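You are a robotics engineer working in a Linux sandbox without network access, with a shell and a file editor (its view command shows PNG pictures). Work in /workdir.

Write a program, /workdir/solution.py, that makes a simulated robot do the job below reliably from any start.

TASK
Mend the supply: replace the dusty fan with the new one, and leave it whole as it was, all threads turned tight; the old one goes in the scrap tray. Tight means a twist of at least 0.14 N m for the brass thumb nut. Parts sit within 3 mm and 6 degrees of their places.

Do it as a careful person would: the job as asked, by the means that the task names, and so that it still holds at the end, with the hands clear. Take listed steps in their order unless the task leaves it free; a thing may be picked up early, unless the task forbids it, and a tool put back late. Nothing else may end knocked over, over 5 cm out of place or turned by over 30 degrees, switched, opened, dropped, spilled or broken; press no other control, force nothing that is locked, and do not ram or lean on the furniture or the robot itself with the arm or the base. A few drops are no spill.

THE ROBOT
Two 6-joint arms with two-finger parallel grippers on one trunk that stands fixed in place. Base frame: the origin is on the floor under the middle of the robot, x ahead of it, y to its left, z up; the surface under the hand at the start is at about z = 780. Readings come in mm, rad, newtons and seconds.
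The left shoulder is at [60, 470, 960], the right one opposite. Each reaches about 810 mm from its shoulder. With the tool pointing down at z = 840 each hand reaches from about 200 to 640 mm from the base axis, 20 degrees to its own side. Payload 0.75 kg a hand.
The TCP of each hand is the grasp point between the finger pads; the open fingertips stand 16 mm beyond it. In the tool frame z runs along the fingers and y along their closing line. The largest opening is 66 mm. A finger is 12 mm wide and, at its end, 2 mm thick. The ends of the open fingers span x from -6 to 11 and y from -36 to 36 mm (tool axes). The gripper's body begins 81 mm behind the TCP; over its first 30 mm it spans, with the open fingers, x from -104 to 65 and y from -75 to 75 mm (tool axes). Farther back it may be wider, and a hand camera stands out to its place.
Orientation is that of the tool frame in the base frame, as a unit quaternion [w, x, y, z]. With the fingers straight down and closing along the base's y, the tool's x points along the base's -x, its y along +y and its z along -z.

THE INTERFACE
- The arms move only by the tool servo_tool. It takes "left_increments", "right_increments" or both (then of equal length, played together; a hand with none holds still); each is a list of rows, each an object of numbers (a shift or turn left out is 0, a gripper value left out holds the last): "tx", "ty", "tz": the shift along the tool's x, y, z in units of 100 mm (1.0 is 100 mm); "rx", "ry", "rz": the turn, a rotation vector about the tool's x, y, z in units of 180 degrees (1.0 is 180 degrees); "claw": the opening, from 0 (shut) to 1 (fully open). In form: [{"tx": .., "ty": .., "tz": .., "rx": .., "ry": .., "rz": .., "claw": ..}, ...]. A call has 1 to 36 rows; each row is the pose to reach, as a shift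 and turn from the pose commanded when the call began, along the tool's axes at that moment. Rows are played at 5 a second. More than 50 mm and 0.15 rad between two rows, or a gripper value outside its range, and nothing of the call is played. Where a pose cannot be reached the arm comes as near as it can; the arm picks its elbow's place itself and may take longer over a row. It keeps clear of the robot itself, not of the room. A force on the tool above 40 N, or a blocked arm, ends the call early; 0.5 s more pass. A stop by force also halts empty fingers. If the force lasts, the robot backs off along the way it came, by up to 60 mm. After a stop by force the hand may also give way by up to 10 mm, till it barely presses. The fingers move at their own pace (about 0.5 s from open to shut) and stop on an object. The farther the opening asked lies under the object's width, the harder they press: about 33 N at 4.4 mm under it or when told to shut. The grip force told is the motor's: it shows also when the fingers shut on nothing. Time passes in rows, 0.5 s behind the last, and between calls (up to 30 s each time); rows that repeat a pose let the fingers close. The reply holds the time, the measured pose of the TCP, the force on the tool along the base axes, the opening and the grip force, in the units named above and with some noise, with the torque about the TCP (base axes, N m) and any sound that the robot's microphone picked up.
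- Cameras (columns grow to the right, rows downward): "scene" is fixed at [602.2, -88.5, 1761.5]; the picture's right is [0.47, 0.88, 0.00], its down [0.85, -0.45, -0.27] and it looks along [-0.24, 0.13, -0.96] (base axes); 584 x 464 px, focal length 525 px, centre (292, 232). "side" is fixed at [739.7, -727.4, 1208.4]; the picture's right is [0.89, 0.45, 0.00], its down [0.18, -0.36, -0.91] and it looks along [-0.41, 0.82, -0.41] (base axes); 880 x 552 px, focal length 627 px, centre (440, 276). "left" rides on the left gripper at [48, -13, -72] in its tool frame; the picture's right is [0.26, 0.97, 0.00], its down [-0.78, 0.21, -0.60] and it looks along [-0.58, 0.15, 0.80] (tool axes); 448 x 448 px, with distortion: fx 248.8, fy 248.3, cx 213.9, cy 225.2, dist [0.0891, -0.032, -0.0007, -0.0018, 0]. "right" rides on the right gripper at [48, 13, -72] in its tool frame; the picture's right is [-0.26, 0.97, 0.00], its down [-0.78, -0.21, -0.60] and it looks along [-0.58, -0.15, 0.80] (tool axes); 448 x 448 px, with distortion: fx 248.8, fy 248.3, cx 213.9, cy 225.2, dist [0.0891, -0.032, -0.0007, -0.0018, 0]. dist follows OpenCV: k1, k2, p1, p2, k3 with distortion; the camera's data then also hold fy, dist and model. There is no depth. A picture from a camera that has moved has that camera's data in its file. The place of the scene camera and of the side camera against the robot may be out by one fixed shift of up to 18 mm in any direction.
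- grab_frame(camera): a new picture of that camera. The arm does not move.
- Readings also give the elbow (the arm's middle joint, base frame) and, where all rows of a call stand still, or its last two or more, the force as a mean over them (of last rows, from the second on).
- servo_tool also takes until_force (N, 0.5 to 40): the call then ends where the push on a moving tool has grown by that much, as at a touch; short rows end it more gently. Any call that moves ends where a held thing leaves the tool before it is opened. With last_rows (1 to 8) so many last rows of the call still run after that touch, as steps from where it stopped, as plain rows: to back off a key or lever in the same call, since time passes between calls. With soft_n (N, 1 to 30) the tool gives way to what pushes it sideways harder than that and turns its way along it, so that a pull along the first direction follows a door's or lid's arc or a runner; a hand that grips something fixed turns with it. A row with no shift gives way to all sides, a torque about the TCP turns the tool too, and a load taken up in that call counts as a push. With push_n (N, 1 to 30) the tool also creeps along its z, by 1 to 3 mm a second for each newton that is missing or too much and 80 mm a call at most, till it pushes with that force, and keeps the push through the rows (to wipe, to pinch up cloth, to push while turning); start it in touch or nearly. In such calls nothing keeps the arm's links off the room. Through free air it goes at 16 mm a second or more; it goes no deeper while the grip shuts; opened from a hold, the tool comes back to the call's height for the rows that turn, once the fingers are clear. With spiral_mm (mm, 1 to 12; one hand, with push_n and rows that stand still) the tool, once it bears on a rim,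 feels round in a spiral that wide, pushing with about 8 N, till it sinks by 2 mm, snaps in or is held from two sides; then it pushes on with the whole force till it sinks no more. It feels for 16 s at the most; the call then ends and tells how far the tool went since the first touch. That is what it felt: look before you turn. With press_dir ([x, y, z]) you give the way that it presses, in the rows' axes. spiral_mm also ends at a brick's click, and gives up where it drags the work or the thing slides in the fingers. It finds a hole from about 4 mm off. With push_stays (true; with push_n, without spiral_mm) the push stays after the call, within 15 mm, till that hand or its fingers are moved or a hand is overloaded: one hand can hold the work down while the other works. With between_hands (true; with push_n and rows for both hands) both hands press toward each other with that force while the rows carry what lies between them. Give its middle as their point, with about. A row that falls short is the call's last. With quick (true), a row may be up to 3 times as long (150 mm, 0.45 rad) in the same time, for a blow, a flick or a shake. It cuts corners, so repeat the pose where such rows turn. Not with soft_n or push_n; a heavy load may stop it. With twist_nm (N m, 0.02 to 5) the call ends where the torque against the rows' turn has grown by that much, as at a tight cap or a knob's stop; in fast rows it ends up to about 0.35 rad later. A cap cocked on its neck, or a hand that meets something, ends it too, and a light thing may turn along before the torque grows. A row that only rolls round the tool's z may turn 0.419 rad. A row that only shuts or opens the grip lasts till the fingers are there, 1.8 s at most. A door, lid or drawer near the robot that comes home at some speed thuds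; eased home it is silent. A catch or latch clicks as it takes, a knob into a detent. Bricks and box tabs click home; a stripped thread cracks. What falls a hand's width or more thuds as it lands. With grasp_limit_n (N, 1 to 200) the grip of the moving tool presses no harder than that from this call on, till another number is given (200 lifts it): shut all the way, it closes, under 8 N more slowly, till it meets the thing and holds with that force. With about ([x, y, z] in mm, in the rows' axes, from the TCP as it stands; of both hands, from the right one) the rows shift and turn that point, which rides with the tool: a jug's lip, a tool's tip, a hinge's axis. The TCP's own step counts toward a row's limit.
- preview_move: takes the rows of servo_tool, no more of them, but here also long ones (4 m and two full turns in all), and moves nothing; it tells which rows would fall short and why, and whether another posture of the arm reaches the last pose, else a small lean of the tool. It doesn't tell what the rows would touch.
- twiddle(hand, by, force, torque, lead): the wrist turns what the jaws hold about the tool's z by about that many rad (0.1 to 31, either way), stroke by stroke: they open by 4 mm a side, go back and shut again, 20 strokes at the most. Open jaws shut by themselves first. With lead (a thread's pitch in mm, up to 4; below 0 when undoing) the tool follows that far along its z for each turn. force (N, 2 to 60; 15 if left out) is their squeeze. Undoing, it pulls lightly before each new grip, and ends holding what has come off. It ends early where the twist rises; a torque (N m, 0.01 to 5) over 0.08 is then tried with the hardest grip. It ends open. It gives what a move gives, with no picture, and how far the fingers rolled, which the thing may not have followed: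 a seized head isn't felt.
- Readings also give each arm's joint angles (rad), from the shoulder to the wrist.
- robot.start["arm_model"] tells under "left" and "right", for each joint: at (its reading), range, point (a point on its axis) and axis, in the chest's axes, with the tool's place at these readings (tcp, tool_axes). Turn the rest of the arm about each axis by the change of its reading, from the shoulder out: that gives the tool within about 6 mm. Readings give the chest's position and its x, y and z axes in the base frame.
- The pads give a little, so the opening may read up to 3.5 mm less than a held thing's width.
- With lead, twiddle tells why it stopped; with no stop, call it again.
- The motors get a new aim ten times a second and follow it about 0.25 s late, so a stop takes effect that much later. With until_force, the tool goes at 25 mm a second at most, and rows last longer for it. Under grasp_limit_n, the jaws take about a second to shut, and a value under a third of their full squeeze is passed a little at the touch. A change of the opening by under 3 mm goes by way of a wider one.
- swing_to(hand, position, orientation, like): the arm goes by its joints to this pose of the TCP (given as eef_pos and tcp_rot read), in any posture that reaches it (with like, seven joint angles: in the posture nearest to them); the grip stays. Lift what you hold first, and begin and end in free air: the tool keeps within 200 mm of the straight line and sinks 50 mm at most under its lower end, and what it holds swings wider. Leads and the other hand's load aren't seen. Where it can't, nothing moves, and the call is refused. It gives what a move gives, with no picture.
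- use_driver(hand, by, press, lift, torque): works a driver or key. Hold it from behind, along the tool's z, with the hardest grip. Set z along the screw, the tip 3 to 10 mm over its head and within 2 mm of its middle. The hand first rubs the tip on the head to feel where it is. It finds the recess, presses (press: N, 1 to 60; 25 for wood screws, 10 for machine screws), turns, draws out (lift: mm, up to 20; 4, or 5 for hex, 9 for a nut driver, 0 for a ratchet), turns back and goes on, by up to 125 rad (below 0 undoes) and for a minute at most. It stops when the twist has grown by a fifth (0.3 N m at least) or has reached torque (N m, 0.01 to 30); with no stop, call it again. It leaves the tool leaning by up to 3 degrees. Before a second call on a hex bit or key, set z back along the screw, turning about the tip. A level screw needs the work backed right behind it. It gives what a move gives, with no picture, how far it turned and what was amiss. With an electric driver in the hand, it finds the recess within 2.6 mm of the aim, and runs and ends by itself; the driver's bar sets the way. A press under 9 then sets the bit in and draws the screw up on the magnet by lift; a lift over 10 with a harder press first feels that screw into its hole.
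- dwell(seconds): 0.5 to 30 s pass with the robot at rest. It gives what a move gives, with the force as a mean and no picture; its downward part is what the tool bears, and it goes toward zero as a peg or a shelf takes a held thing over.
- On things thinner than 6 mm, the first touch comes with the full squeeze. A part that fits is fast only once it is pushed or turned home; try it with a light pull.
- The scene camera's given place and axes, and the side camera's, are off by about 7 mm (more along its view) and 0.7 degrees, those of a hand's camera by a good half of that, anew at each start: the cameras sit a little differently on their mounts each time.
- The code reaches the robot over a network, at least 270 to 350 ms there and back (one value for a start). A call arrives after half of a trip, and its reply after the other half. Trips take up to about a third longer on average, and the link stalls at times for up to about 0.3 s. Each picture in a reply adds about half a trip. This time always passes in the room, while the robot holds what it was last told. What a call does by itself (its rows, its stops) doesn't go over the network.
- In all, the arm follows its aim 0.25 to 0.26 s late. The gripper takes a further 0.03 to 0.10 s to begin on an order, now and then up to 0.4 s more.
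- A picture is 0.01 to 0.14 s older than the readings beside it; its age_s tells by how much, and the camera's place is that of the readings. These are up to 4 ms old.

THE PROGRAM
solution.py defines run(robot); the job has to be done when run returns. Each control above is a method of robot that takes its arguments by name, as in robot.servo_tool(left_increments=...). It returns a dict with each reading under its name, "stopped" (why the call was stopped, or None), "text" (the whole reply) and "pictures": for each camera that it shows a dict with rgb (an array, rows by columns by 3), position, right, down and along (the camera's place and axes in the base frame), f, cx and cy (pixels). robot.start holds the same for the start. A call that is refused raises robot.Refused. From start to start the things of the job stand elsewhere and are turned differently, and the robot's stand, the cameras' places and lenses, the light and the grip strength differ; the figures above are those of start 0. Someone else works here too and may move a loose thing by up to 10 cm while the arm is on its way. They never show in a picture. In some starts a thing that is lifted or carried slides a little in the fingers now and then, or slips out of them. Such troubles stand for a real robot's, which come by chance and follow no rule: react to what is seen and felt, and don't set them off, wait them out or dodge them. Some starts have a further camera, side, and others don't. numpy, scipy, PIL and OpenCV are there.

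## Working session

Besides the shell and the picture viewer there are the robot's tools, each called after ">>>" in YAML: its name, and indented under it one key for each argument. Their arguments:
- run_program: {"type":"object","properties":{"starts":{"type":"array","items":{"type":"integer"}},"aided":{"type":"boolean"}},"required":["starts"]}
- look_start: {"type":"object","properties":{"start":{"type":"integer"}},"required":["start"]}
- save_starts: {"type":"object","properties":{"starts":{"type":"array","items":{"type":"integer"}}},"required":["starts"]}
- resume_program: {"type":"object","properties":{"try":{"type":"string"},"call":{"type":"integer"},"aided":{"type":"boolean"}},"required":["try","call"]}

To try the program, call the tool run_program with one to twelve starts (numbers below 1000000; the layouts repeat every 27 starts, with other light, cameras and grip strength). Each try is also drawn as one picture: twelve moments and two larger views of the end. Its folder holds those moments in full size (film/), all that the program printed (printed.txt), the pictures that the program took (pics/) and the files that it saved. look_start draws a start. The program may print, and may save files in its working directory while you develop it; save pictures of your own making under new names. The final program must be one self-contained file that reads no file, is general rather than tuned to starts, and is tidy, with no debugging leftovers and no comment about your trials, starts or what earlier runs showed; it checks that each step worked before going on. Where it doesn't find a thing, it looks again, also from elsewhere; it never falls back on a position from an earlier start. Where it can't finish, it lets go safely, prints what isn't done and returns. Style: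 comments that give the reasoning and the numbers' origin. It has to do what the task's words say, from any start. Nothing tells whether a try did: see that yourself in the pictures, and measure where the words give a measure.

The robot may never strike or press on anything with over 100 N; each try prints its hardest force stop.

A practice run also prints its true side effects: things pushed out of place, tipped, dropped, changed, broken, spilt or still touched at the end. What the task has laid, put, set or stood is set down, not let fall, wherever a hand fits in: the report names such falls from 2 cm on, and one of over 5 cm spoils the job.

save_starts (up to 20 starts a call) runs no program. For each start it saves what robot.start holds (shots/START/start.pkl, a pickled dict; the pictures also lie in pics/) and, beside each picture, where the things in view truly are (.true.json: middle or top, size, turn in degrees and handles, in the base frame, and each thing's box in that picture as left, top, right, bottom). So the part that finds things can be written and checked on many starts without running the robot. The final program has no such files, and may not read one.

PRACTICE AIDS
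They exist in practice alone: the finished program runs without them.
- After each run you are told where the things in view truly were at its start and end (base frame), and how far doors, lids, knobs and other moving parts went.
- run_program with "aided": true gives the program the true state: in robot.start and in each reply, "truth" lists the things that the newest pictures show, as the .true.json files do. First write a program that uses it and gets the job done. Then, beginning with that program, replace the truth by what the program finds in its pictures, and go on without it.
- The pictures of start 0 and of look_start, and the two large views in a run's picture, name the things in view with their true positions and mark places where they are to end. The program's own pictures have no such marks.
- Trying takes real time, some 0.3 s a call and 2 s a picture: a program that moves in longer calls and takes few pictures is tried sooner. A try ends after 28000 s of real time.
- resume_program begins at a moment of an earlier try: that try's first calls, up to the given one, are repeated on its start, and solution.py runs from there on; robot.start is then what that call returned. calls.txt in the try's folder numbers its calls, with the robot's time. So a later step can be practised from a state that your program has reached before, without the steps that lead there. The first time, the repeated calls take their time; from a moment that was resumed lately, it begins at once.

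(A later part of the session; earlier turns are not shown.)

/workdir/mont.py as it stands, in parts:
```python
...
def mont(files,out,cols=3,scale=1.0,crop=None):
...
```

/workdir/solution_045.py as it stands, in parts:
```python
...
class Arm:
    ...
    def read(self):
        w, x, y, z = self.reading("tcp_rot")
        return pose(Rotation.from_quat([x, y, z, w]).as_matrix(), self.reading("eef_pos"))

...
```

View /workdir/v/m.png

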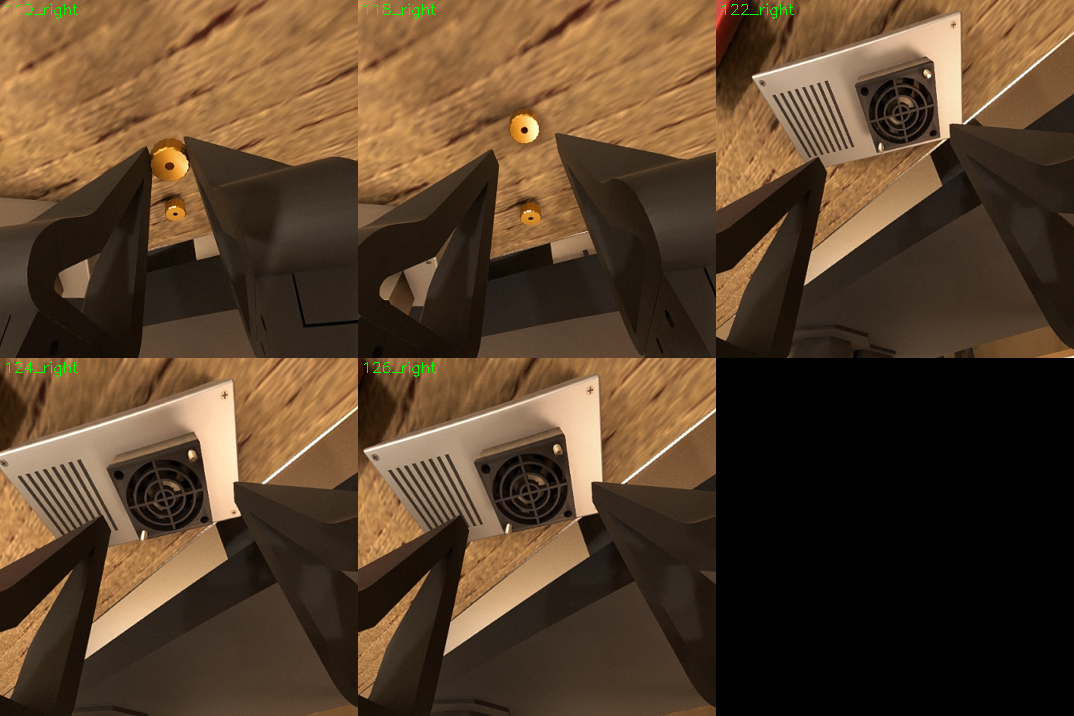

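```bash
cd /workdir && grep -n -i -E "\b(trial|practice|earlier|debug|truth|open\(|pickle|todo|run [0-9]|start [0-9])" solution.py; grep -n "print(" solution.py; sed -n 1,60p src/b_edges.py; sed -n 200,270p src/b_edges.py; cat src/e_lid.py
```

```text
608:def label_print(view, T):
1630:        marks = [likeness(label_print(view, T @ turn), self.label) for turn in turns]
2087:            self.label = label_print(view, arm.mount @ arm.hold)
2317:                print(f"Trouble at '{name}': {trouble}.")
2324:                print(f"Trouble at the end: {trouble}.")
2326:        print("Not done: " + ", ".join(left) + "." if left else "The supply is mended.")

# ---------------------------------------------------------------------------------------------
# Pictures, and fitting the known edges of a thing to them
# ---------------------------------------------------------------------------------------------

def shades(rgb):
    """Colours without their brightness, so that shadows do not count.  The 0.05 calms the grain in the dark."""
    return rgb / (rgb.sum(-1, keepdims=True) + 0.05)


class View:
    """One picture with its lens, and the camera's pose as the robot gives it."""

    def __init__(self, picture):
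        self.rgb = np.asarray(picture["rgb"], np.float32) / 255
        self.height, self.width = self.rgb.shape[:2]
        self.f = np.array([picture["f"], picture.get("fy") or picture["f"]], float)
        self.centre = np.array([picture["cx"], picture["cy"]], float) - 0.5     # counted from a pixel's middle
        dist = picture.get("dist")
        self.dist = np.zeros(5) if dist is None else np.asarray(dist, float)
        u, _, vt = np.linalg.svd(np.stack([picture[k] for k in ("right", "down", "along")], 1))
        self.given = pose(u @ vt, picture["position"])

    def project(self, points):
        """Pixels of points given in the camera's frame; far outside for what cannot be seen."""
        z = points[..., 2]
        x, y = points[..., 0] / np.maximum(z, 1), points[..., 1] / np.maximum(z, 1)
        k1, k2, p1, p2, k3 = self.dist
        r2 = np.minimum(x * x + y * y, 2.2)     # the lens formula folds back beyond the picture
        gain = 1 + r2 * (k1 + r2 * (k2 + r2 * k3))
        return self.centre + self.f * np.stack([x * gain + 2 * p1 * x * y + p2 * (r2 + 2 * x * x),
                                                y * gain + 2 * p2 * x * y + p1 * (r2 + 2 * y * y)], -1)

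    def inside(self, pixels, margin=1.0):
        return np.all((pixels >= margin) & (pixels <= [self.width - 1 - margin, self.height - 1 - margin]), -1)

    def shows(self, pixels, hidden, margin=1.0):
        """Which pixels lie in the picture and not under the mask hidden, if there is one."""
        free = True if hidden is None else self.sample(pixels, hidden.astype(np.float32)) < 0.01
        return self.inside(pixels, margin) & free

    def sample(self, pixels, image=None):
        """Colours at an array of pixels whose last axis is (column, row)."""
        image = self.rgb if image is None else image
        grid = np.clip(pixels, -1e4, 1e4).astype(np.float32).reshape(pixels.shape[0], -1, 2)
        values = cv2.remap(image, grid, None, cv2.INTER_LINEAR, borderMode=cv2.BORDER_REPLICATE)
        return values.reshape(pixels.shape[:-1] + image.shape[2:])

    def mask(self, solids):
        """The pixels covered by convex solids, each given by points in the camera's frame."""
        covered = np.zeros((self.height, self.width), np.uint8)
        for points in solids:
            hull = cv2.convexHull(np.clip(self.project(points), -3000, 3000).round().astype(np.int32))
            cv2.fillConvexPoly(covered, hull, 1)
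        return covered


# How the colour changes across an edge, towards its normal, as weights of red, green and blue.
ANY = np.zeros(3)
LIGHTER = np.ones(3) / np.sqrt(3)
            T = T @ from_small(-np.linalg.solve(information,
                                                slopes.T @ (trust * miss) + weight * small(inv(prior) @ T)))
    # A sharp edge is placed to about 0.3 px, so one that is 0.7 px off is another edge.
    return Fit(T, seen, found & (np.abs(misses(T)) < np.hypot(0.7, 1.4 * rough)))


class Chart:
    """A picture redrawn on a plane, for a coarse search: there a thing keeps its shape as it moves."""

    def __init__(self, view, plane, half, hidden=None):
        self.plane, self.eye = plane, inv(plane)[:3, 3]
        self.step = 1.4 * norm(self.eye) / view.f[0]        # mm for a cell, a little over a pixel
        self.middle = int(half / self.step)
        x, y = np.meshgrid(*[np.arange(-self.middle, self.middle + 1) * self.step] * 2)
        pixels = view.project(apply(plane, np.stack([x, y, 0 * x], -1)))
        self.rgb = view.sample(pixels, cv2.GaussianBlur(view.rgb, (0, 0), 0.7))
        self.seen = view.shows(pixels, hidden)
        self.slopes = [cv2.Sobel(self.rgb, cv2.CV_32F, *d, scale=1 / 8) for d in ((1, 0), (0, 1))]
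        self.votes = {}

    def cells(self, points):
        """Where points in the plane's frame appear in the chart (column, row)."""
        seen_at = self.eye + (points - self.eye) * (self.eye[2] / (self.eye[2] - points[..., 2:]))
        return seen_at[..., :2] / self.step + self.middle

    def votes_for(self, direction, contrast):
        """From 0 to 1 for each cell: is there an edge with this normal (in 16ths of a turn) near by?"""
        key = (direction, *contrast)
        if key not in self.votes:
            c, s = np.float32([np.cos(direction * np.pi / 8), np.sin(direction * np.pi / 8)])
            across = c * self.slopes[0] + s * self.slopes[1]
            along = np.linalg.norm(s * self.slopes[0] - c * self.slopes[1], axis=2)
            strength = across @ contrast.astype(np.float32) if contrast.any() else np.linalg.norm(across, axis=2)
            # Beyond the grain (0.025) a strong edge has no more say than a faint one.
            votes = np.clip((strength - along) / (np.abs(strength) + 0.025), 0, 1) * self.seen
            self.votes[key] = (votes + cv2.dilate(votes, np.ones((3, 3)))) / 2
        return self.votes[key]

    def search(self, edges, poses, reach, count=1):
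        """Slides the thing from each pose by up to reach (mm) in the plane; the best places first.
        Places within 4 cells of each other lead to the same fit, and count as one."""
        reach, found = int(reach / self.step), []
        for T in poses:
            local = inv(self.plane) @ T
            points = apply(local, edges.points)
            cells = self.cells(points)
            along, across = (self.cells(points + 0.1 * d @ local[:3, :3].T) - cells
                             for d in (edges.along, edges.across))
            normals = along[:, ::-1] * [1, -1]
            normals *= np.sign(np.sum(normals * across, 1))[:, None]
            directions = np.round(np.arctan2(normals[:, 1], normals[:, 0]) * 8 / np.pi).astype(int) % 16
            total = np.zeros((2 * reach + 1,) * 2, np.float32)
            for (u, v), direction, contrast in zip(cells.round().astype(int), directions, edges.contrast):
                if reach <= min(u, v) and max(u, v) <= 2 * self.middle - reach:
                    total += self.votes_for(direction, contrast)[v - reach:v + reach + 1, u - reach:u + reach + 1]
            scale = self.step * (1 - points[:, 2].mean() / self.eye[2])
            for _ in range(count):
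                v, u = np.unravel_index(total.argmax(), total.shape)
                found.append((total[v, u], self.plane @ shift((u - reach) * scale, (v - reach) * scale, 0) @ local))
                cv2.circle(total, (int(u), int(v)), 4, 0, -1)
        found.sort(key=lambda pair: -pair[0])
        distinct = []
        for _, T in found:
            if all(norm(T[:3, 3] - other[:3, 3]) > 4 * self.step for other in distinct):
                distinct.append(T)
        return distinct[:count]

# ---------------------------------------------------------------------------------------------
# The supply in a hand camera's picture
# ---------------------------------------------------------------------------------------------

SURE = 0.9      # no wrong fit scores this well, so the search can end there


def slot_pattern(view, T, hidden):
    """How well the picture's light and dark match the eight slots (a correlation), if they show.

    The edges alone fit nearly as well one slot further on; the plain lid at both ends tells."""
    x, y = np.meshgrid(np.arange(-72, -8, 3), np.arange(-24, 25, 8))
    pixels = view.project(apply(T, np.stack([x, y, 0 * x], -1))).reshape(-1, 2)
    light = ((x % 6 != 0) | (x < -66) | (x > -24)).ravel()
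    seen = view.shows(pixels, hidden)
    if min(np.sum(seen & light), np.sum(seen & ~light)) < 4:
        return None
    return float(np.corrcoef(view.sample(pixels)[seen].sum(1) + 1e-6 * light[seen], light[seen])[0, 1])


class Supply:
    """The supply's lid and what is mounted on it at present."""

    def __init__(self):
        self.place = None           # the lid's middle in the base frame
        self.home = None            # where it belongs
        self.parts = [OLD_FAN, GUARD]
        self.nuts = {0: NUT_SEATED, 1: NUT_SEATED}      # for each stud that has one, its height over the lid

    @property
    def height(self):
        return sum(part.height for part in self.parts)

    def at(self, point, z, yaw=0.0):
        """The tool's pose, fingers down, over a point of the lid."""
        return self.place @ flat(point[0], point[1], z, yaw) @ DOWN

    def solids_over(self, z, camera):
        """As much of the case and the stack as rises over this height, and so can hide a thing; as
        points in the camera's frame, without those behind it."""
        z -= self.place[2, 3]
        slabs = (-77, 77, 45, z, 0), (-2, 52, 27, max(z, 0), self.height)
        solids = [apply(inv(camera) @ self.place, lattice(np.linspace(x0, x1, 9), np.linspace(-y, y, 7), [z0, z1]))
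                  for x0, x1, y, z0, z1 in slabs if z1 > z0 + 3]
        return [solid[solid[:, 2] > 10] for solid in solids if solid[:, 2].max() > 10]

    def edges_in(self, view, T, in_front):
        """The edges that can be seen with the lid at T, and the mask of what hides the lid.
        Nuts, studs and the stack of fan and guard hide 1 mm more than their size."""
        upright = [drum(stud, NUT_RADIUS + 1, 26, 46) if i in self.nuts else drum(stud, 3, self.height, STUD_HEIGHT)
                   for i, stud in enumerate(STUDS)]
        above = in_front + [apply(T, solid) for solid in upright]
        seat, top, stack = shift(*SEAT), OPENING, []
        if self.parts:
            seat = shift(SEAT[0], 0, self.height - self.parts[-1].height)
            top = self.parts[-1].edges_from(inv(T @ seat)[:3, 3])
            top, stack = top.where(top.points[:, 2] > 0), [apply(T, box(-1, 51, -26, 26, 0, self.height + 1))]
        hidden, top = view.mask(above + stack), top.visible(view, T @ seat, view.mask(above))
        lid = LID.visible(view, T, hidden)
        return lid.joined(top, seat, "top") if len(top.points) >= 20 else lid, hidden

    def refined(self, view, T, in_front):
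        """The fit next to T.  The slots alone leave the tilt open, so it is held till the ends are found."""
        for tilt, reaches in ((0.3, (6, 4, 3)), (2, (3, 2, 1.5))):
            edges, hidden = self.edges_in(view, T, in_front)
            fit = fit_edges(view, edges, T, (20, 20, 20, tilt, tilt, 5), reaches=reaches)
            T = fit.T
        pattern = slot_pattern(view, T, hidden)
        # A few points fit by chance, so a group has its full say only from 30 on.  One slot off, the
        # pattern still correlates by 0.85; cubed, that tells.
        marks = [(mark, min(np.sum(fit.edges.group == group), 30)) for group, mark in fit.marks().items()]
        marks += [] if pattern is None else [(pattern ** 3, 30)]
        # The lid's lines are all alike, so it takes three kinds of them; the top part alone fixes a place.
        if len(marks) + ("top" in fit.marks()) >= 3 and fit.count >= 60:
            shares, weights = np.transpose(marks)
            fit.score = float(np.average(shares, weights=weights))
        return fit

    def fit(self, view, guess, in_front, doubt):
        """The lid in the camera's frame; doubt (mm) is how far it is likely to lie from the guess."""
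        best = None
        for reach in (0, doubt, 2 * doubt + 20):
            for T in self.searched(view, guess, in_front, reach) if reach else [guess]:
                fit = self.refined(view, T, in_front)
                best = fit if best is None or fit.score > best.score else best
                if best.score >= SURE:
                    return best
            # The best fit may have slipped by one slot.
            neighbours = [self.refined(view, best.T @ shift(x, 0, 0), in_front) for x in (-6, 6)]
            best = max([best] + neighbours, key=lambda fit: fit.score)
            if best.score >= SURE:
                break
        return best

    def searched(self, view, guess, in_front, reach):
        """The best places within reach (mm) of the guess, in turn by the lid and by its top part.
        A wide search also allows for 12 degrees of turn and 20 mm of height."""
        edges = self.edges_in(view, guess, in_front)[0]
        turns = np.radians(np.arange(-1, 1.1, 0.25 if reach > 15 else 0.5) * (12 if reach > 15 else 5))
        rises = np.arange(-1, 1.1, 0.25) * min(reach, 20)
        poses = [guess @ shift(*SEAT) @ flat(0, 0, rise, turn) @ shift(*-SEAT) for turn in turns for rise in rises]
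        lists = []
        for part, height in ((edges.group != "top", 0), (edges.group == "top", self.height)):
            if part.sum() > 30:
                chart = Chart(view, guess @ shift(0, 0, height), 100 + reach, view.mask(in_front))
                lists.append(chart.search(edges.where(part), poses, reach, 4))
        return [T for rank in zip(*lists) for T in rank]
```

```bash
cd /workdir && sed -n 1,101p src/c_models.py; sed -n 128,160p src/c_models.py; cat src/f_scene.py src/g_0kin.py
```

```text
# ---------------------------------------------------------------------------------------------
# The things' shapes
# ---------------------------------------------------------------------------------------------

FULL_GAP = 66.0                 # the gripper's largest opening
TABLE_Z = 780.0                 # the table's top, from the robot's description

# The things' sizes, measured in close pictures.  The lid's frame has its origin in the middle of
# the lid's top, and x along the lid towards the fan.
LID_HEIGHT = 50.0
LID_HALF = (75.0, 43.0)
SEAT = np.array([25.0, 0.0, 0.0])                           # where the fan's middle belongs
STUDS = np.array([[5.0, -20.0, 0.0], [45.0, 20.0, 0.0]])    # through two opposite corners of the fan
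STUD_HEIGHT = 35.0
HALF = 25.0                                                 # of the side of a fan and of the guard
FAN_HEIGHT, GUARD_HEIGHT, NUT_HEIGHT = 20.0, 7.0, 14.0
NUT_RADIUS = 10.0
NUT_SEATED, NUT_FREE = 27.0, 31.0       # a nut's underside over the lid: on the guard, and at the thread's start
TRAY_HALF, TRAY_HEIGHT, TRAY_FLOOR = (65.0, 55.0), 28.0, 4.0
# The middle and the half size of each of the tray's walls.
TRAY_WALLS = [wall for side in (-1, 1) for wall in (((63 * side, 0), (2, 55)), ((0, 53 * side), (65, 2)))]


def lattice(xs, ys, zs):
    return np.stack(np.meshgrid(xs, ys, zs), -1).reshape(-1, 3).astype(float)


def box(x0, x1, y0, y1, z0, z1):
    return np.array([(x, y, z) for x in (x0, x1) for y in (y0, y1) for z in (z0, z1)], float)


def drum(centre, radius, z0, z1):
    angle = np.arange(12) * np.pi / 6
    return np.array([(radius * np.cos(a), radius * np.sin(a), z) for a in angle for z in (z0, z1)]) + centre


LID_TINT = unit([-0.2, 0.1, 1])     # the grey lid less the wood


def lid_edges():
    """Eight slots of 2.4 x 56 mm, four screws and the rim.  The rim is rounded, and the light
    decides where its edge appears, to about 0.5 mm."""
    edges = Edges()
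    for side, end in ((-1, "slot end"), (1, "fan end")):
        for x in np.arange(-66, -23, 6):
            edges.line("slot", (x + side * 1.2, -26, 0), (x + side * 1.2, 26, 0), (side, 0, 0), LIGHTER, 6.5)
            edges.line("marks", (x - 0.6, side * 28, 0), (x + 0.6, side * 28, 0), (0, side, 0), LIGHTER, 0.6, 0.1)
        for y in (-37, 37):
            edges.circle("marks", (side * 69, y, 0), 2.05, LIGHTER, 8, 0.5)
        edges.line("side", (-72, side * 42.15, -1.1), (72, side * 42.15, -1.1), (0, side, 0), -LID_TINT, 2.5, 0.6)
        edges.line(end, (side * 74.15, -40, -1.1), (side * 74.15, 40, -1.1), (side, 0, 0), -LID_TINT, 2.5, 0.45)
    return edges


LID = lid_edges()


def outline(eye, half, height, contrast, step, corner):
    """A box's outline against what lies behind it: its foot where a wall faces the eye, else its rim."""
    rim, foot = (Edges().rectangle("outline", np.array([0, 0, z]), *half, contrast, step, corner) for z in (height, 0))
    facing = np.sum((eye - rim.points) * rim.across, 1) > 0
    return rim.where(~facing).joined(foot.where(facing), np.eye(4), "outline")


def frame_edges(edges, z, bore):
    """Adds what fans and guard share: a round opening and four corner holes in a top at this height."""
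    for x in (-20, 20):
        for y in (-20, 20):
            edges.circle("holes", (x, y, z), 2.5, LIGHTER, 10)
    return edges.circle("holes", (0, 0, z), bore, LIGHTER, 56)


def fan_edges(eye, tint):
    """The frame, which differs from the wood by this tint, and the round label on the hub."""
    edges = outline(eye, (24.85, 24.85), FAN_HEIGHT, -tint, 2.5, 1.5)
    edges.contrast[edges.points[:, 2] == 0] = ANY       # the walls fade to grey at their foot
    return frame_edges(edges, FAN_HEIGHT, 22.95).circle("label", (0, 0, FAN_HEIGHT - 0.5), 10.5, -LIGHTER, 28)


def guard_edges(eye):
    """The frame and the grille: two rings and a cross of bars.

    Beyond an edge of the grille the eye sees either its wall, which is darker, or whatever lies
    under the guard.  Where it sees only a sliver of wall, the two edges run into each other."""
    edges = frame_edges(Edges(), GUARD_HEIGHT, 22.3)
    for radius in (11.5, 17.5):
        for side in (-1, 1):
            edges.circle("grille", (0, 0, GUARD_HEIGHT - 0.3), radius + 0.7 * side, -side * LIGHTER, 32)
    edges = edges.where(np.abs(edges.points[:, :2]).min(1) > 2.0)
    for along, across in (np.eye(3)[[0, 1]], np.eye(3)[[1, 0]]):
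        for far in (-20.3, -14.5, -8.5, 8.5, 14.5, 20.3):
            for side in (-1, 1):
                middle = far * along + 0.85 * side * across + (0, 0, GUARD_HEIGHT - 0.3)
                edges.add("grille", middle[None], along, side * across, -LIGHTER, 0.3)
    wall = -np.sum(unit(eye - edges.points) * edges.across, 1) * np.sign(edges.contrast[:, 0])
    edges.contrast[wall < 0.03] = ANY
    edges = edges.where((wall < 0.03) | (wall > 0.15))
    return edges.joined(outline(eye, (24.85, 24.85), GUARD_HEIGHT, ANY, 2.5, 1.5), np.eye(4), "outline")


            return np.array([x, side * (gap / 2 + y), z])
        edges.line("tip", point(7.3, 0.0, 15.4), point(-0.5, -0.15, 15.0), (0, 0, 1), LIGHTER, 0.8)
        edges.line("back", point(-2.17, 0.0, 12.95), point(-13.87, 3.2, -21.05), (-1, 0, 0), LIGHTER, 1.8)
        edges.line("front", point(8.74, 2.33, 13.2), point(14.79, 13.78, -14.8), (1, 0, 0), LIGHTER, 1.5)
    return edges


def finger_solids(gap):
    """Each finger as a convex solid, 1 mm too large, up to its root."""
    solids = []
    for side in (-1, 1):
        tip = box(-2.5, 9.3, -1, 2.6, 16, 16)
        root = box(-23, 22.5, 4.5, 28, -45, -45)
        solids.append((np.vstack([tip, root]) + [0, gap / 2, 0]) * [1, side, 1])
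    return solids


def finger_roots(gap):
    """The blocks that carry the fingers.  They are next to the camera, and fill the picture's corners."""
    return [(box(-26, 24.5, 8, 40, -42, -66) + [0, gap / 2, 0]) * [1, side, 1] for side in (-1, 1)]


def nominal_mount(side):
    """The hand camera in the tool's frame, as described: 50 mm off the axis, 15 degrees round it, 72 mm back."""
    turn = rot((0, 0, np.radians(15 if side == "right" else -15)))
    return pose(turn @ [[0, -0.8, -0.6], [1, 0, 0], [0, -0.6, 0.8]], turn @ [50, 0, -72])


# ---------------------------------------------------------------------------------------------
# The overview from the scene camera: good to about 25 mm, enough to aim a hand camera
# ---------------------------------------------------------------------------------------------

CELL = 2.5      # mm; about a pixel of the scene camera.  The map spans what the arms can reach.
MAP_X, MAP_Y = np.meshgrid(np.arange(150, 850, CELL), np.arange(-600, 600, CELL))


def table_map(view, height):
    """The picture redrawn on the level plane at this height over the table, and which cells it shows."""
    pixels = view.project(apply(inv(view.given), np.stack([MAP_X, MAP_Y, 0 * MAP_X + TABLE_Z + height], -1)))
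    return view.sample(pixels), view.inside(pixels)


def within(x, y, half_x, half_y):
    return (np.abs(x) < half_x) & (np.abs(y) < half_y)


def supply_pattern(x, y):
    """In blue light the grey lid is bright, its slots less so, the wood dim and the fan dark."""
    return np.select([within(x - SEAT[0], y, 26, 26), within(x + 45, y, 22, 28), within(x, y, *LID_HALF)],
                     [0.25, 0.75, 1.0], 0.45)


def fan_pattern(x, y):
    """The new fan's frame is blue, its blades and hub only half as much so."""
    return within(x, y, HALF, HALF) * np.where(np.hypot(x, y) > 21, 1.0, 0.5)


def tray_pattern(x, y):
    return within(x, y, *TRAY_HALF) * 1.0


def best_match(image, pattern, half, period, least):
    """Where a pattern shows most strongly with a correlation of at least this much, or None.

    The pattern reaches half (mm) from its middle and repeats after period (degrees).  Faint things
    in the wood can correlate as well as the real one, so the contrast counts too."""
    count = int(half / CELL)
    x, y = np.meshgrid(*[np.arange(-count, count + 1) * CELL] * 2)
    best = (0, None)
    for yaw in np.radians(np.arange(0, period, 4)):
        c, s = np.cos(yaw), np.sin(yaw)
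        template = cv2.GaussianBlur(pattern(c * x + s * y, c * y - s * x).astype(np.float32), (0, 0), 0.7)
        likeness = cv2.matchTemplate(image, template, cv2.TM_CCOEFF_NORMED)
        strength = cv2.matchTemplate(image, template, cv2.TM_CCOEFF) * (likeness > least) * likeness ** 4
        row, column = np.array(np.unravel_index(strength.argmax(), strength.shape)) + count
        if strength.max() > best[0]:
            best = (strength.max(), flat(MAP_X[row, column], MAP_Y[row, column], TABLE_Z, yaw))
    return best[1]


def supply_in_scene(view):
    place = best_match(table_map(view, LID_HEIGHT)[0][..., 2].copy(), supply_pattern, 90, 360, 0.55)
    return None if place is None else place @ shift(0, 0, LID_HEIGHT)


def new_fan_in_scene(view):
    shade = shades(table_map(view, FAN_HEIGHT)[0])
    return best_match(shade[..., 2] - shade[..., 0], fan_pattern, 40, 90, 0.6)


def tray_in_scene(view):
    shade = shades(table_map(view, 20)[0])
    return best_match(shade[..., 0] - shade[..., 1], tray_pattern, 90, 180, 0.6)


def best_stretch(votes):
    """The run of cells whose votes add up to the most, less the 4 by which the grain is blurred."""
    total = np.concatenate([[0], np.cumsum(votes)])
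    end = (total - np.minimum.accumulate(total)).argmax()
    return slice(total[:end + 1].argmin() + 4, end - 4)


def bare_table(view):
    """For each cell of the map, the distance (mm) to anything that is not bare table.

    The middle of the map is mostly table, and gives its colour and grain.  The floor has nearly the
    wood's colour, but under half of its grain.  The table stands square to the robot."""
    rgb, seen = table_map(view, 0)
    light = np.log(rgb.sum(2) + 0.05)
    grain = np.abs(cv2.GaussianBlur(light, (0, 0), 0.7) - cv2.GaussianBlur(light, (0, 0), 2))
    grain = cv2.medianBlur(np.clip(grain * 2000, 0, 255).astype(np.uint8), 11)
    shade = cv2.GaussianBlur(shades(rgb), (0, 0), 1.5)
    middle = seen & within(MAP_X - 500, MAP_Y, 130, 280)
    brown = seen & (np.linalg.norm(shade - np.median(shade[middle], 0), axis=2) < 0.06)
    votes = seen * ((brown & (grain > 0.5 * np.median(grain[middle & brown]))) - 0.5)
    columns = best_stretch(votes.sum(0))
    rows = best_stretch(votes[:, columns].sum(1))
    bare = np.zeros(brown.shape, np.uint8)
    bare[rows, columns] = brown[rows, columns]
    return cv2.distanceTransform(np.pad(cv2.medianBlur(bare, 5), 1), cv2.DIST_L2, 5)[1:-1, 1:-1] * CELL

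# ---------------------------------------------------------------------------------------------
# The arm's kinematics
# ---------------------------------------------------------------------------------------------

class Chain:
    """Forward and inverse kinematics of one arm, from the model that the robot gives.

    The six joints are the waist, the shoulder, the elbow, the forearm's roll, the wrist's pitch and
    the hand's roll; the model's seventh has no axis."""

    def __init__(self, model, chest):
        self.used = [i for i, axis in enumerate(model["axis"]) if norm(axis) > 0.5]
        self.at = np.array(model["at"])[self.used]
        self.range = np.array(model["range"])[self.used]
        self.points = apply(chest, np.array(model["point"])[self.used])
        self.axes = unit(np.array(model["axis"])[self.used] @ chest[:3, :3].T)
        u, _, vt = np.linalg.svd(np.array(model["tool_axes"]).T)
        self.tool = chest @ pose(u @ vt, model["tcp"])
        self.shoulder = self.points[1]
        self.span = norm(self.points[2] - self.points[1]) + norm(self.points[4] - self.points[2])
        upper, fore = self.points[2] - self.points[1], self.points[4] - self.points[2]
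        self.straight = self.at[2] - np.arccos(unit(upper) @ unit(fore))    # the elbow's reading then
        self.hand_length = norm(self.tool[:3, 3] - self.points[4])

    def forward(self, q):
        """The tool's pose and the Jacobian (shift and turn in base axes for each joint)."""
        T, points, axes = np.eye(4), [], []
        for angle, point, axis in zip(q - self.at, self.points, self.axes):
            points.append(apply(T, point))
            axes.append(T[:3, :3] @ axis)
            R = rot(axis * angle)
            T = T @ pose(R, point - R @ point)
        T = T @ self.tool
        return T, np.hstack([np.cross(axes, T[:3, 3] - points), axes]).T

    def inverse(self, T, q):
        """The joint angles next to q that give the pose T (whatever their ranges), or None."""
        q = np.array(q, float)
        for _ in range(40):
            now, jacobian = self.forward(q)
            error = difference(T, now)
            if norm(error[:3]) < 0.005 and norm(error[3:]) < 2e-5:
                return q
            step = np.linalg.lstsq(jacobian, error, rcond=None)[0]
            q += step * min(1, 0.3 / np.abs(step).max())        # a longer step may end in another posture
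        return None

    def facing(self, T):
        """Joint angles to start from for the pose T: the waist and the hand are turned towards it."""
        def bearing(v):
            return np.arctan2(v[1], v[0])
        q = self.at.copy()
        turn = wrap(bearing(self.wrist(T) - self.shoulder) - bearing(self.wrist(self.tool) - self.shoulder))
        q[0] += turn * self.axes[0, 2]
        q[5] += wrap(yaw_of(T) - yaw_of(self.tool) - turn) * self.axes[5, 2]
        return q

    def wrist(self, T):
        return T[:3, 3] - self.hand_length * T[:3, 2]

    def slack(self, T):
        """By how many mm the arm could still stretch with the tool at T."""
        return self.span - norm(self.wrist(T) - self.shoulder)
```

>>> run_program:
  starts: [295,296,297,298,299,300,301,302,303,304,305,306]

```text
start 295: the program ran to its end; ended at 1034 s after 581 calls; force stops 0; side effects: none; picture: runs/047_start295/film.png
truly, at the start (base frame, mm): power supply middle [484.0, 90.0, 822.0], turned -149.0 degrees; new fan middle [622.0, 175.0, 790.0], turned -87.0 degrees; fan guard middle [463.0, 77.0, 853.0], turned -149.0 degrees; brass thumb nut middle [470.0, 105.0, 864.0], turned -149.0 degrees; brass thumb nut middle [456.0, 50.0, 864.0], turned -149.0 degrees; dusty fan middle [463.0, 77.0, 840.0], turned -149.0 degrees; scrap top [357.0, -90.0, 784.0], turned 76.0 degrees; scrap tray middle [357.0, -90.0, 794.0], turned 76.0 degrees
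truly, at the end (base frame, mm): power supply middle [473.0, 99.0, 822.0], turned -152.0 degrees; new fan middle [451.0, 87.0, 840.0], turned -152.0 degrees; fan guard middle [450.0, 87.0, 853.0], turned -152.0 degrees; brass thumb nut middle [459.0, 115.0, 864.0], turned 73.0 degrees; brass thumb nut middle [442.0, 61.0, 864.0], turned 60.0 degrees; dusty fan middle [357.0, -90.0, 794.0], turned 76.0 degrees; scrap top [357.0, -90.0, 784.0], turned 76.0 degrees; scrap tray middle [357.0, -90.0, 794.0], turned 76.0 degrees
truly, parts that move: node 4 power button slides from 0 (shut) to 1 (open) mm: -0 at the start, -0 to -0 on the way, -0 at the end
The supply is mended.

start 296: the program ran to its end; ended at 1103 s after 638 calls; force stops 0; side effects: none; picture: runs/047_start296/film.png
truly, at the start (base frame, mm): power supply middle [448.0, 96.0, 822.0], turned -106.0 degrees; new fan middle [463.0, 232.0, 790.0], turned 49.0 degrees; fan guard middle [441.0, 72.0, 853.0], turned -106.0 degrees; brass thumb nut middle [427.0, 97.0, 864.0], turned -106.0 degrees; brass thumb nut middle [454.0, 48.0, 864.0], turned -106.0 degrees; dusty fan middle [441.0, 72.0, 840.0], turned -106.0 degrees; scrap top [482.0, -126.0, 784.0], turned -120.0 degrees; scrap tray middle [482.0, -126.0, 794.0], turned -120.0 degrees
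truly, at the end (base frame, mm): power supply middle [429.0, 90.0, 822.0], turned -108.0 degrees; new fan middle [422.0, 67.0, 840.0], turned -108.0 degrees; fan guard middle [422.0, 67.0, 853.0], turned -108.0 degrees; brass thumb nut middle [409.0, 92.0, 864.0], turned 109.0 degrees; brass thumb nut middle [434.0, 41.0, 864.0], turned -70.0 degrees; dusty fan middle [482.0, -127.0, 794.0], turned 150.0 degrees; scrap top [482.0, -126.0, 784.0], turned -120.0 degrees; scrap tray middle [482.0, -126.0, 794.0], turned -120.0 degrees
truly, parts that move: test key slides from 0 (shut) to 2 (open) mm: -0 at the start, -0 to -0 on the way, -0 at the end; node 4 power button slides from 0 (shut) to 1 (open) mm: -0 at the start, -0 to -0 on the way, -0 at the end
The supply is mended.

start 297: the program ran to its end; ended at 964 s after 538 calls; force stops 0; side effects: none; picture: runs/047_start297/film.png
truly, at the start (base frame, mm): power supply middle [368.0, -54.0, 822.0], turned -134.0 degrees; new fan middle [567.0, 233.0, 790.0], turned -159.0 degrees; fan guard middle [351.0, -71.0, 853.0], turned -134.0 degrees; brass thumb nut middle [350.0, -43.0, 864.0], turned -134.0 degrees; brass thumb nut middle [351.0, -100.0, 864.0], turned -134.0 degrees; dusty fan middle [351.0, -71.0, 840.0], turned -134.0 degrees; scrap top [492.0, -252.0, 784.0], turned -71.0 degrees; scrap tray middle [492.0, -252.0, 794.0], turned -71.0 degrees
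truly, at the end (base frame, mm): power supply middle [362.0, -56.0, 822.0], turned -131.0 degrees; new fan middle [346.0, -75.0, 840.0], turned -131.0 degrees; fan guard middle [346.0, -76.0, 853.0], turned -131.0 degrees; brass thumb nut middle [344.0, -47.0, 864.0], turned -179.0 degrees; brass thumb nut middle [348.0, -103.0, 864.0], turned 103.0 degrees; dusty fan middle [491.0, -255.0, 794.0], turned 109.0 degrees; scrap top [492.0, -252.0, 784.0], turned -71.0 degrees; scrap tray middle [492.0, -252.0, 794.0], turned -71.0 degrees
truly, parts that move: test key slides from 0 (shut) to 2 (open) mm: -0 at the start, -0 to -0 on the way, -0 at the end; node 4 power button slides from 0 (shut) to 1 (open) mm: -0 at the start, -0 to -0 on the way, -0 at the end
The supply is mended.

start 298: the program ran to its end; ended at 1017 s after 555 calls; force stops 0; side effects: none; picture: runs/047_start298/film.png
truly, at the start (base frame, mm): power supply middle [464.0, -31.0, 822.0], turned -135.0 degrees; new fan middle [420.0, 131.0, 790.0], turned 144.0 degrees; fan guard middle [446.0, -49.0, 853.0], turned -135.0 degrees; brass thumb nut middle [446.0, -20.0, 864.0], turned -135.0 degrees; brass thumb nut middle [446.0, -77.0, 864.0], turned -135.0 degrees; dusty fan middle [446.0, -49.0, 840.0], turned -135.0 degrees; scrap top [370.0, -222.0, 784.0], turned -57.0 degrees; scrap tray middle [370.0, -222.0, 794.0], turned -57.0 degrees
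truly, at the end (base frame, mm): power supply middle [455.0, -41.0, 822.0], turned -135.0 degrees; new fan middle [438.0, -58.0, 840.0], turned -135.0 degrees; fan guard middle [438.0, -57.0, 853.0], turned -135.0 degrees; brass thumb nut middle [438.0, -30.0, 864.0], turned 80.0 degrees; brass thumb nut middle [438.0, -87.0, 864.0], turned 92.0 degrees; dusty fan middle [370.0, -224.0, 794.0], turned 123.0 degrees; scrap top [370.0, -222.0, 784.0], turned -57.0 degrees; scrap tray middle [370.0, -222.0, 794.0], turned -57.0 degrees
truly, parts that move: test key slides from 0 (shut) to 2 (open) mm: -0 at the start, -0 to -0 on the way, -0 at the end
The supply is mended.

start 299: the program ran to its end; ended at 928 s after 508 calls; force stops 0; side effects: none; picture: runs/047_start299/film.png
truly, at the start (base frame, mm): power supply middle [441.0, 145.0, 822.0], turned -108.0 degrees; new fan middle [601.0, 99.0, 790.0], turned 79.0 degrees; fan guard middle [433.0, 121.0, 853.0], turned -108.0 degrees; brass thumb nut middle [420.0, 146.0, 864.0], turned -108.0 degrees; brass thumb nut middle [446.0, 96.0, 864.0], turned -108.0 degrees; dusty fan middle [433.0, 121.0, 840.0], turned -108.0 degrees; scrap top [513.0, -25.0, 784.0], turned -89.0 degrees; scrap tray middle [513.0, -25.0, 794.0], turned -89.0 degrees
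truly, at the end (base frame, mm): power supply middle [436.0, 143.0, 822.0], turned -111.0 degrees; new fan middle [428.0, 120.0, 840.0], turned -111.0 degrees; fan guard middle [428.0, 119.0, 853.0], turned -112.0 degrees; brass thumb nut middle [416.0, 146.0, 864.0], turned 89.0 degrees; brass thumb nut middle [438.0, 94.0, 864.0], turned -5.0 degrees; dusty fan middle [512.0, -25.0, 794.0], turned -111.0 degrees; scrap top [513.0, -25.0, 784.0], turned -89.0 degrees
truly, parts that move: node 4 power button slides from 0 (shut) to 1 (open) mm: -0 at the start, -0 to -0 on the way, -0 at the end
The supply is mended.

start 300: the program ran to its end; ended at 1085 s after 574 calls; force stops 0; side effects: none; picture: runs/047_start300/film.png
truly, at the start (base frame, mm): power supply middle [493.0, 83.0, 822.0], turned -131.0 degrees; new fan middle [662.0, 143.0, 790.0], turned -126.0 degrees; fan guard middle [476.0, 64.0, 853.0], turned -131.0 degrees; brass thumb nut middle [475.0, 92.0, 864.0], turned -131.0 degrees; brass thumb nut middle [478.0, 36.0, 864.0], turned -131.0 degrees; dusty fan middle [476.0, 64.0, 840.0], turned -131.0 degrees; scrap top [549.0, -157.0, 784.0], turned -115.0 degrees; scrap tray middle [549.0, -157.0, 794.0], turned -115.0 degrees
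truly, at the end (base frame, mm): power supply middle [478.0, 85.0, 822.0], turned -131.0 degrees; new fan middle [461.0, 66.0, 840.0], turned -131.0 degrees; fan guard middle [462.0, 66.0, 853.0], turned -131.0 degrees; brass thumb nut middle [460.0, 95.0, 864.0], turned 49.0 degrees; brass thumb nut middle [464.0, 38.0, 864.0], turned -102.0 degrees; dusty fan middle [543.0, -158.0, 794.0], turned 65.0 degrees; scrap top [549.0, -157.0, 784.0], turned -115.0 degrees; scrap tray middle [549.0, -157.0, 794.0], turned -115.0 degrees
truly, parts that move: test key slides from 0 (shut) to 2 (open) mm: -0 at the start, -0 to -0 on the way, -0 at the end
The supply is mended.

start 301: the program ran to its end; ended at 1065 s after 575 calls; force stops 0; side effects: none; picture: runs/047_start301/film.png
truly, at the start (base frame, mm): power supply middle [392.0, -16.0, 822.0], turned -114.0 degrees; new fan middle [614.0, 200.0, 790.0], turned -148.0 degrees; fan guard middle [382.0, -38.0, 853.0], turned -114.0 degrees; brass thumb nut middle [372.0, -12.0, 864.0], turned -114.0 degrees; brass thumb nut middle [391.0, -65.0, 864.0], turned -114.0 degrees; dusty fan middle [382.0, -38.0, 840.0], turned -114.0 degrees; scrap top [569.0, -55.0, 784.0], turned 150.0 degrees; scrap tray middle [569.0, -55.0, 794.0], turned 150.0 degrees
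truly, at the end (base frame, mm): power supply middle [390.0, -18.0, 822.0], turned -113.0 degrees; new fan middle [380.0, -42.0, 840.0], turned -113.0 degrees; fan guard middle [380.0, -41.0, 853.0], turned -113.0 degrees; brass thumb nut middle [369.0, -15.0, 864.0], turned -165.0 degrees; brass thumb nut middle [390.0, -68.0, 864.0], turned 114.0 degrees; dusty fan middle [568.0, -51.0, 794.0], turned -29.0 degrees; scrap top [569.0, -55.0, 784.0], turned 150.0 degrees
truly, parts that move: test key slides from 0 (shut) to 2 (open) mm: -0 at the start, -0 to -0 on the way, -0 at the end
The supply is mended.

start 302: the program ran to its end; ended at 989 s after 524 calls; force stops 0; side effects: none; picture: runs/047_start302/film.png
truly, at the start (base frame, mm): power supply middle [460.0, -15.0, 822.0], turned -110.0 degrees; new fan middle [452.0, 153.0, 790.0], turned 128.0 degrees; fan guard middle [452.0, -39.0, 853.0], turned -110.0 degrees; brass thumb nut middle [440.0, -13.0, 864.0], turned -110.0 degrees; brass thumb nut middle [464.0, -64.0, 864.0], turned -110.0 degrees; dusty fan middle [452.0, -39.0, 840.0], turned -110.0 degrees; scrap top [488.0, -216.0, 784.0], turned -107.0 degrees; scrap tray middle [488.0, -216.0, 794.0], turned -107.0 degrees
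truly, at the end (base frame, mm): power supply middle [450.0, -22.0, 822.0], turned -109.0 degrees; new fan middle [442.0, -46.0, 840.0], turned -109.0 degrees; fan guard middle [442.0, -46.0, 853.0], turned -109.0 degrees; brass thumb nut middle [429.0, -20.0, 864.0], turned -91.0 degrees; brass thumb nut middle [454.0, -71.0, 864.0], turned 104.0 degrees; dusty fan middle [489.0, -216.0, 794.0], turned 73.0 degrees; scrap top [488.0, -216.0, 784.0], turned -107.0 degrees; scrap tray middle [488.0, -216.0, 794.0], turned -107.0 degrees
truly, parts that move: test key slides from 0 (shut) to 2 (open) mm: -0 at the start, -0 to -0 on the way, -0 at the end
The supply is mended.

start 303: the program ran to its end; ended at 934 s after 484 calls; force stops 0; side effects: none; picture: runs/047_start303/film.png
truly, at the start (base frame, mm): power supply middle [383.0, 95.0, 822.0], turned -71.0 degrees; new fan middle [511.0, 208.0, 790.0], turned -1.0 degrees; fan guard middle [391.0, 71.0, 853.0], turned -71.0 degrees; brass thumb nut middle [366.0, 83.0, 864.0], turned -71.0 degrees; brass thumb nut middle [417.0, 59.0, 864.0], turned -71.0 degrees; dusty fan middle [391.0, 71.0, 840.0], turned -71.0 degrees; scrap top [541.0, -140.0, 784.0], turned 26.0 degrees; scrap tray middle [541.0, -140.0, 794.0], turned 26.0 degrees
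truly, at the end (base frame, mm): power supply middle [381.0, 99.0, 822.0], turned -71.0 degrees; new fan middle [390.0, 75.0, 840.0], turned -72.0 degrees; fan guard middle [390.0, 76.0, 853.0], turned -71.0 degrees; brass thumb nut middle [364.0, 88.0, 864.0], turned 67.0 degrees; brass thumb nut middle [415.0, 63.0, 864.0], turned 69.0 degrees; dusty fan middle [546.0, -139.0, 794.0], turned -65.0 degrees; scrap top [541.0, -140.0, 784.0], turned 26.0 degrees; scrap tray middle [541.0, -140.0, 794.0], turned 26.0 degrees
truly, parts that move: test key slides from 0 (shut) to 2 (open) mm: -0 at the start, -0 to -0 on the way, -0 at the end; node 4 power button slides from 0 (shut) to 1 (open) mm: -0 at the start, -0 to -0 on the way, -0 at the end
Trouble at 'take off the guard': the guard slipped out of the left hand.
Trouble at 'mount the guard': the guard slipped out of the left hand.
The supply is mended.

start 304: the program ran to its end; ended at 1067 s after 580 calls; force stops 0; side effects: none; picture: runs/047_start304/film.png
truly, at the start (base frame, mm): power supply middle [433.0, 80.0, 822.0], turned -95.0 degrees; new fan middle [541.0, 27.0, 790.0], turned 2.0 degrees; fan guard middle [431.0, 55.0, 853.0], turned -95.0 degrees; brass thumb nut middle [413.0, 77.0, 864.0], turned -95.0 degrees; brass thumb nut middle [449.0, 33.0, 864.0], turned -95.0 degrees; dusty fan middle [431.0, 55.0, 840.0], turned -95.0 degrees; scrap top [515.0, -147.0, 784.0], turned -107.0 degrees; scrap tray middle [515.0, -147.0, 794.0], turned -107.0 degrees
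truly, at the end (base frame, mm): power supply middle [424.0, 86.0, 822.0], turned -95.0 degrees; new fan middle [423.0, 61.0, 840.0], turned -95.0 degrees; fan guard middle [422.0, 61.0, 853.0], turned -95.0 degrees; brass thumb nut middle [404.0, 82.0, 864.0], turned 27.0 degrees; brass thumb nut middle [441.0, 39.0, 864.0], turned -62.0 degrees; dusty fan middle [515.0, -147.0, 794.0], turned 72.0 degrees; scrap top [515.0, -147.0, 784.0], turned -107.0 degrees; scrap tray middle [515.0, -147.0, 794.0], turned -107.0 degrees
truly, parts that move: node 4 power button slides from 0 (shut) to 1 (open) mm: -0 at the start, -0 to -0 on the way, -0 at the end
The supply is mended.

start 305: the program ran to its end; ended at 873 s after 472 calls; force stops 0; side effects: none; picture: runs/047_start305/film.png
truly, at the start (base frame, mm): power supply middle [476.0, -70.0, 822.0], turned -112.0 degrees; new fan middle [541.0, 159.0, 790.0], turned -41.0 degrees; fan guard middle [467.0, -93.0, 853.0], turned -112.0 degrees; brass thumb nut middle [456.0, -67.0, 864.0], turned -112.0 degrees; brass thumb nut middle [478.0, -119.0, 864.0], turned -112.0 degrees; dusty fan middle [467.0, -93.0, 840.0], turned -112.0 degrees; scrap top [504.0, -255.0, 784.0], turned -73.0 degrees; scrap tray middle [504.0, -255.0, 794.0], turned -73.0 degrees
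truly, at the end (base frame, mm): power supply middle [472.0, -75.0, 822.0], turned -114.0 degrees; new fan middle [463.0, -98.0, 840.0], turned -114.0 degrees; fan guard middle [462.0, -98.0, 853.0], turned -114.0 degrees; brass thumb nut middle [452.0, -72.0, 864.0], turned 106.0 degrees; brass thumb nut middle [473.0, -125.0, 864.0], turned 107.0 degrees; dusty fan middle [501.0, -256.0, 794.0], turned -163.0 degrees; scrap top [504.0, -255.0, 784.0], turned -73.0 degrees; scrap tray middle [504.0, -255.0, 794.0], turned -73.0 degrees
truly, parts that move: test key slides from 0 (shut) to 2 (open) mm: -0 at the start, -0 to -0 on the way, -0 at the end
Trouble at 'take off the guard': the guard slipped out of the right hand.
The supply is mended.

start 306: the program ran to its end; ended at 1000 s after 526 calls; force stops 0; side effects: none; picture: runs/047_start306/film.png
truly, at the start (base frame, mm): power supply middle [422.0, 132.0, 822.0], turned -102.0 degrees; new fan middle [536.0, -27.0, 790.0], turned -114.0 degrees; fan guard middle [416.0, 107.0, 853.0], turned -102.0 degrees; brass thumb nut middle [401.0, 131.0, 864.0], turned -102.0 degrees; brass thumb nut middle [432.0, 83.0, 864.0], turned -102.0 degrees; dusty fan middle [416.0, 107.0, 840.0], turned -102.0 degrees; scrap top [405.0, -165.0, 784.0], turned -57.0 degrees; scrap tray middle [405.0, -165.0, 794.0], turned -57.0 degrees
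truly, at the end (base frame, mm): power supply middle [409.0, 133.0, 822.0], turned -110.0 degrees; new fan middle [400.0, 111.0, 840.0], turned -110.0 degrees; fan guard middle [400.0, 111.0, 853.0], turned -110.0 degrees; brass thumb nut middle [388.0, 136.0, 864.0], turned -51.0 degrees; brass thumb nut middle [412.0, 84.0, 864.0], turned -61.0 degrees; dusty fan middle [402.0, -165.0, 794.0], turned 123.0 degrees; scrap top [405.0, -165.0, 784.0], turned -57.0 degrees; scrap tray middle [405.0, -165.0, 794.0], turned -57.0 degrees
truly, parts that move: node 4 power button slides from 0 (shut) to 1 (open) mm: -0 at the start, -0 to -0 on the way, -0 at the end
The supply is mended.
```

```bash
cd /workdir
ls runs/047_start303/film | tr '\n' ' '; for f in solution_023.py solution_045.py; do python3 - $f <<'P'
import ast,sys
t=ast.parse(open(sys.argv[1]).read())
for n in ast.walk(t):
    if isinstance(n,ast.FunctionDef) and n.name in('tighten','twist'): print(ast.unparse(n).split('"""')[-1]); print('--')
    if isinstance(n,ast.Assign) and getattr(n.targets[0],'id','')=='TIGHT': print(ast.unparse(n))
P
echo =========; done; grep -h "twist (1.75" runs/042_*/trace.txt | sed 's/   */ /g' | awk '{print $NF, $(NF-1), $7}' | tr '\n' ';'; ls exp
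```

```text
00_0s.png 01_19s.png 02_62s.png 03_103s.png 04_146s.png 05_209s.png 06_327s.png 07_451s.png 08_589s.png 09_693s.png 10_813s.png 11_934s.png TIGHT = 0.22

    self.set_gap(0)
    start = self.bearing()
    self.play([start] * 2)
    rows = [start @ flat(0, 0, 0, turn) for turn in np.linspace(0, angle, int(angle / step) + 2)]
    return self.play(rows[1:], twist_nm=torque) is not None
--

    arm = self.worker
    self.draw_near()
    self.round_nut(stud, -STROKE)
    for _ in range(10):
        if arm.twist(STROKE - arm.roll, 0.17, 0.12):
            self.new_grip(stud, 0.0)
            arm.roll_to(-0.9, arm.resting, 0)
            if arm.twist(1.75, 0.05, TIGHT) and arm.roll > -0.25:
                break
        self.new_grip(stud, -STROKE)
    else:
        raise Trouble('a nut does not get tight')
    arm.let_go(NUT.opening)
    height = self.nut_height(stud)
    if height is not None and height > NUT_SEATED + 2.2:
        self.supply.nuts[stud] = min(height, NUT_FREE) - 1
        self.take_off_nut(stud)
        raise Trouble('a nut binds before it meets the guard')
    self.supply.nuts[stud] = NUT_SEATED
    self.tight.add(stud)
--
=========
TIGHT = 0.22

    self.set_gap(0)
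    start = self.bearing()
    self.play([start] * 2)
    rows = [start @ flat(0, 0, 0, turn) for turn in np.linspace(0, angle, int(angle / step) + 2)]
    return self.play(rows[1:], twist_nm=torque) is not None
--

    arm = self.worker
    self.draw_near()
    self.round_nut(stud, -self.stroke)
    for _ in range(10):
        if arm.twist(self.stroke - arm.roll, 0.17, 0.12):
            self.new_grip(stud, 0.0)
            arm.roll_to(-0.9, arm.resting, 0)
            if arm.twist(1.75, 0.05, TIGHT) and arm.roll > -0.25:
                break
        self.new_grip(stud, -self.stroke)
    else:
        raise Trouble('a nut does not get tight')
    arm.let_go(NUT.opening)
    height = self.nut_height(stud)
    if height is not None and height > NUT_SEATED + 2.2:
        self.supply.nuts[stud] = min(height, NUT_FREE) - 1
        self.take_off_nut(stud)
        raise Trouble('a nut binds before it meets the guard')
    self.supply.nuts[stud] = NUT_SEATED
    self.tight.add(stud)
--
=========
-0.22] 0.02 True;-0.04] 0.21 True;-0.09] -0.26 True;-0.16] -0.32 True;-0.13] 0.1 True;-0.05] -0.38 True;-0.15] 0.22 True;-0.15] 0.03 True;-0.05] 0.21 True;-0.14] -0.23 True;-0.04] 0.14 True;-0.05] 0.2 True;-0.08] -0.08 True;-0.13] -0.04 True;-0.15] -0.19 True;-0.13] -0.26 True;-0.15] 0.03 True;-0.13] -0.02 True;-0.08] -0.37 True;-0.05] -0.29 True;-0.04] 0.09 True;-0.11] -0.08 True;-0.07] -0.19 True;-0.12] -0.14 True;common.py
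common2.py
e10.py
e11.py
e12.py
e13.py
e14.py
e15.py
e16.py
e17.py
e18.py
e19.py
e2.py
e3.py
e4.py
e5.py
e6.py
e7.py
e8.py
e9.py
full.py
lean.py
low.py
post.py
spy.py
```

```bash
cd /workdir && python3 - <<'P'
import cv2,glob,mont
ims=[]
for s in range(295,307):
    im=cv2.imread(f'runs/047_start{s}/film.png')[600:1000,60:580].copy(); cv2.putText(im,str(s),(10,24),0,.8,(0,255,0),2); ims.append(im)
mont.mont(ims,'v/m.png',4,0.8)
P
```

```text
(no output)
```

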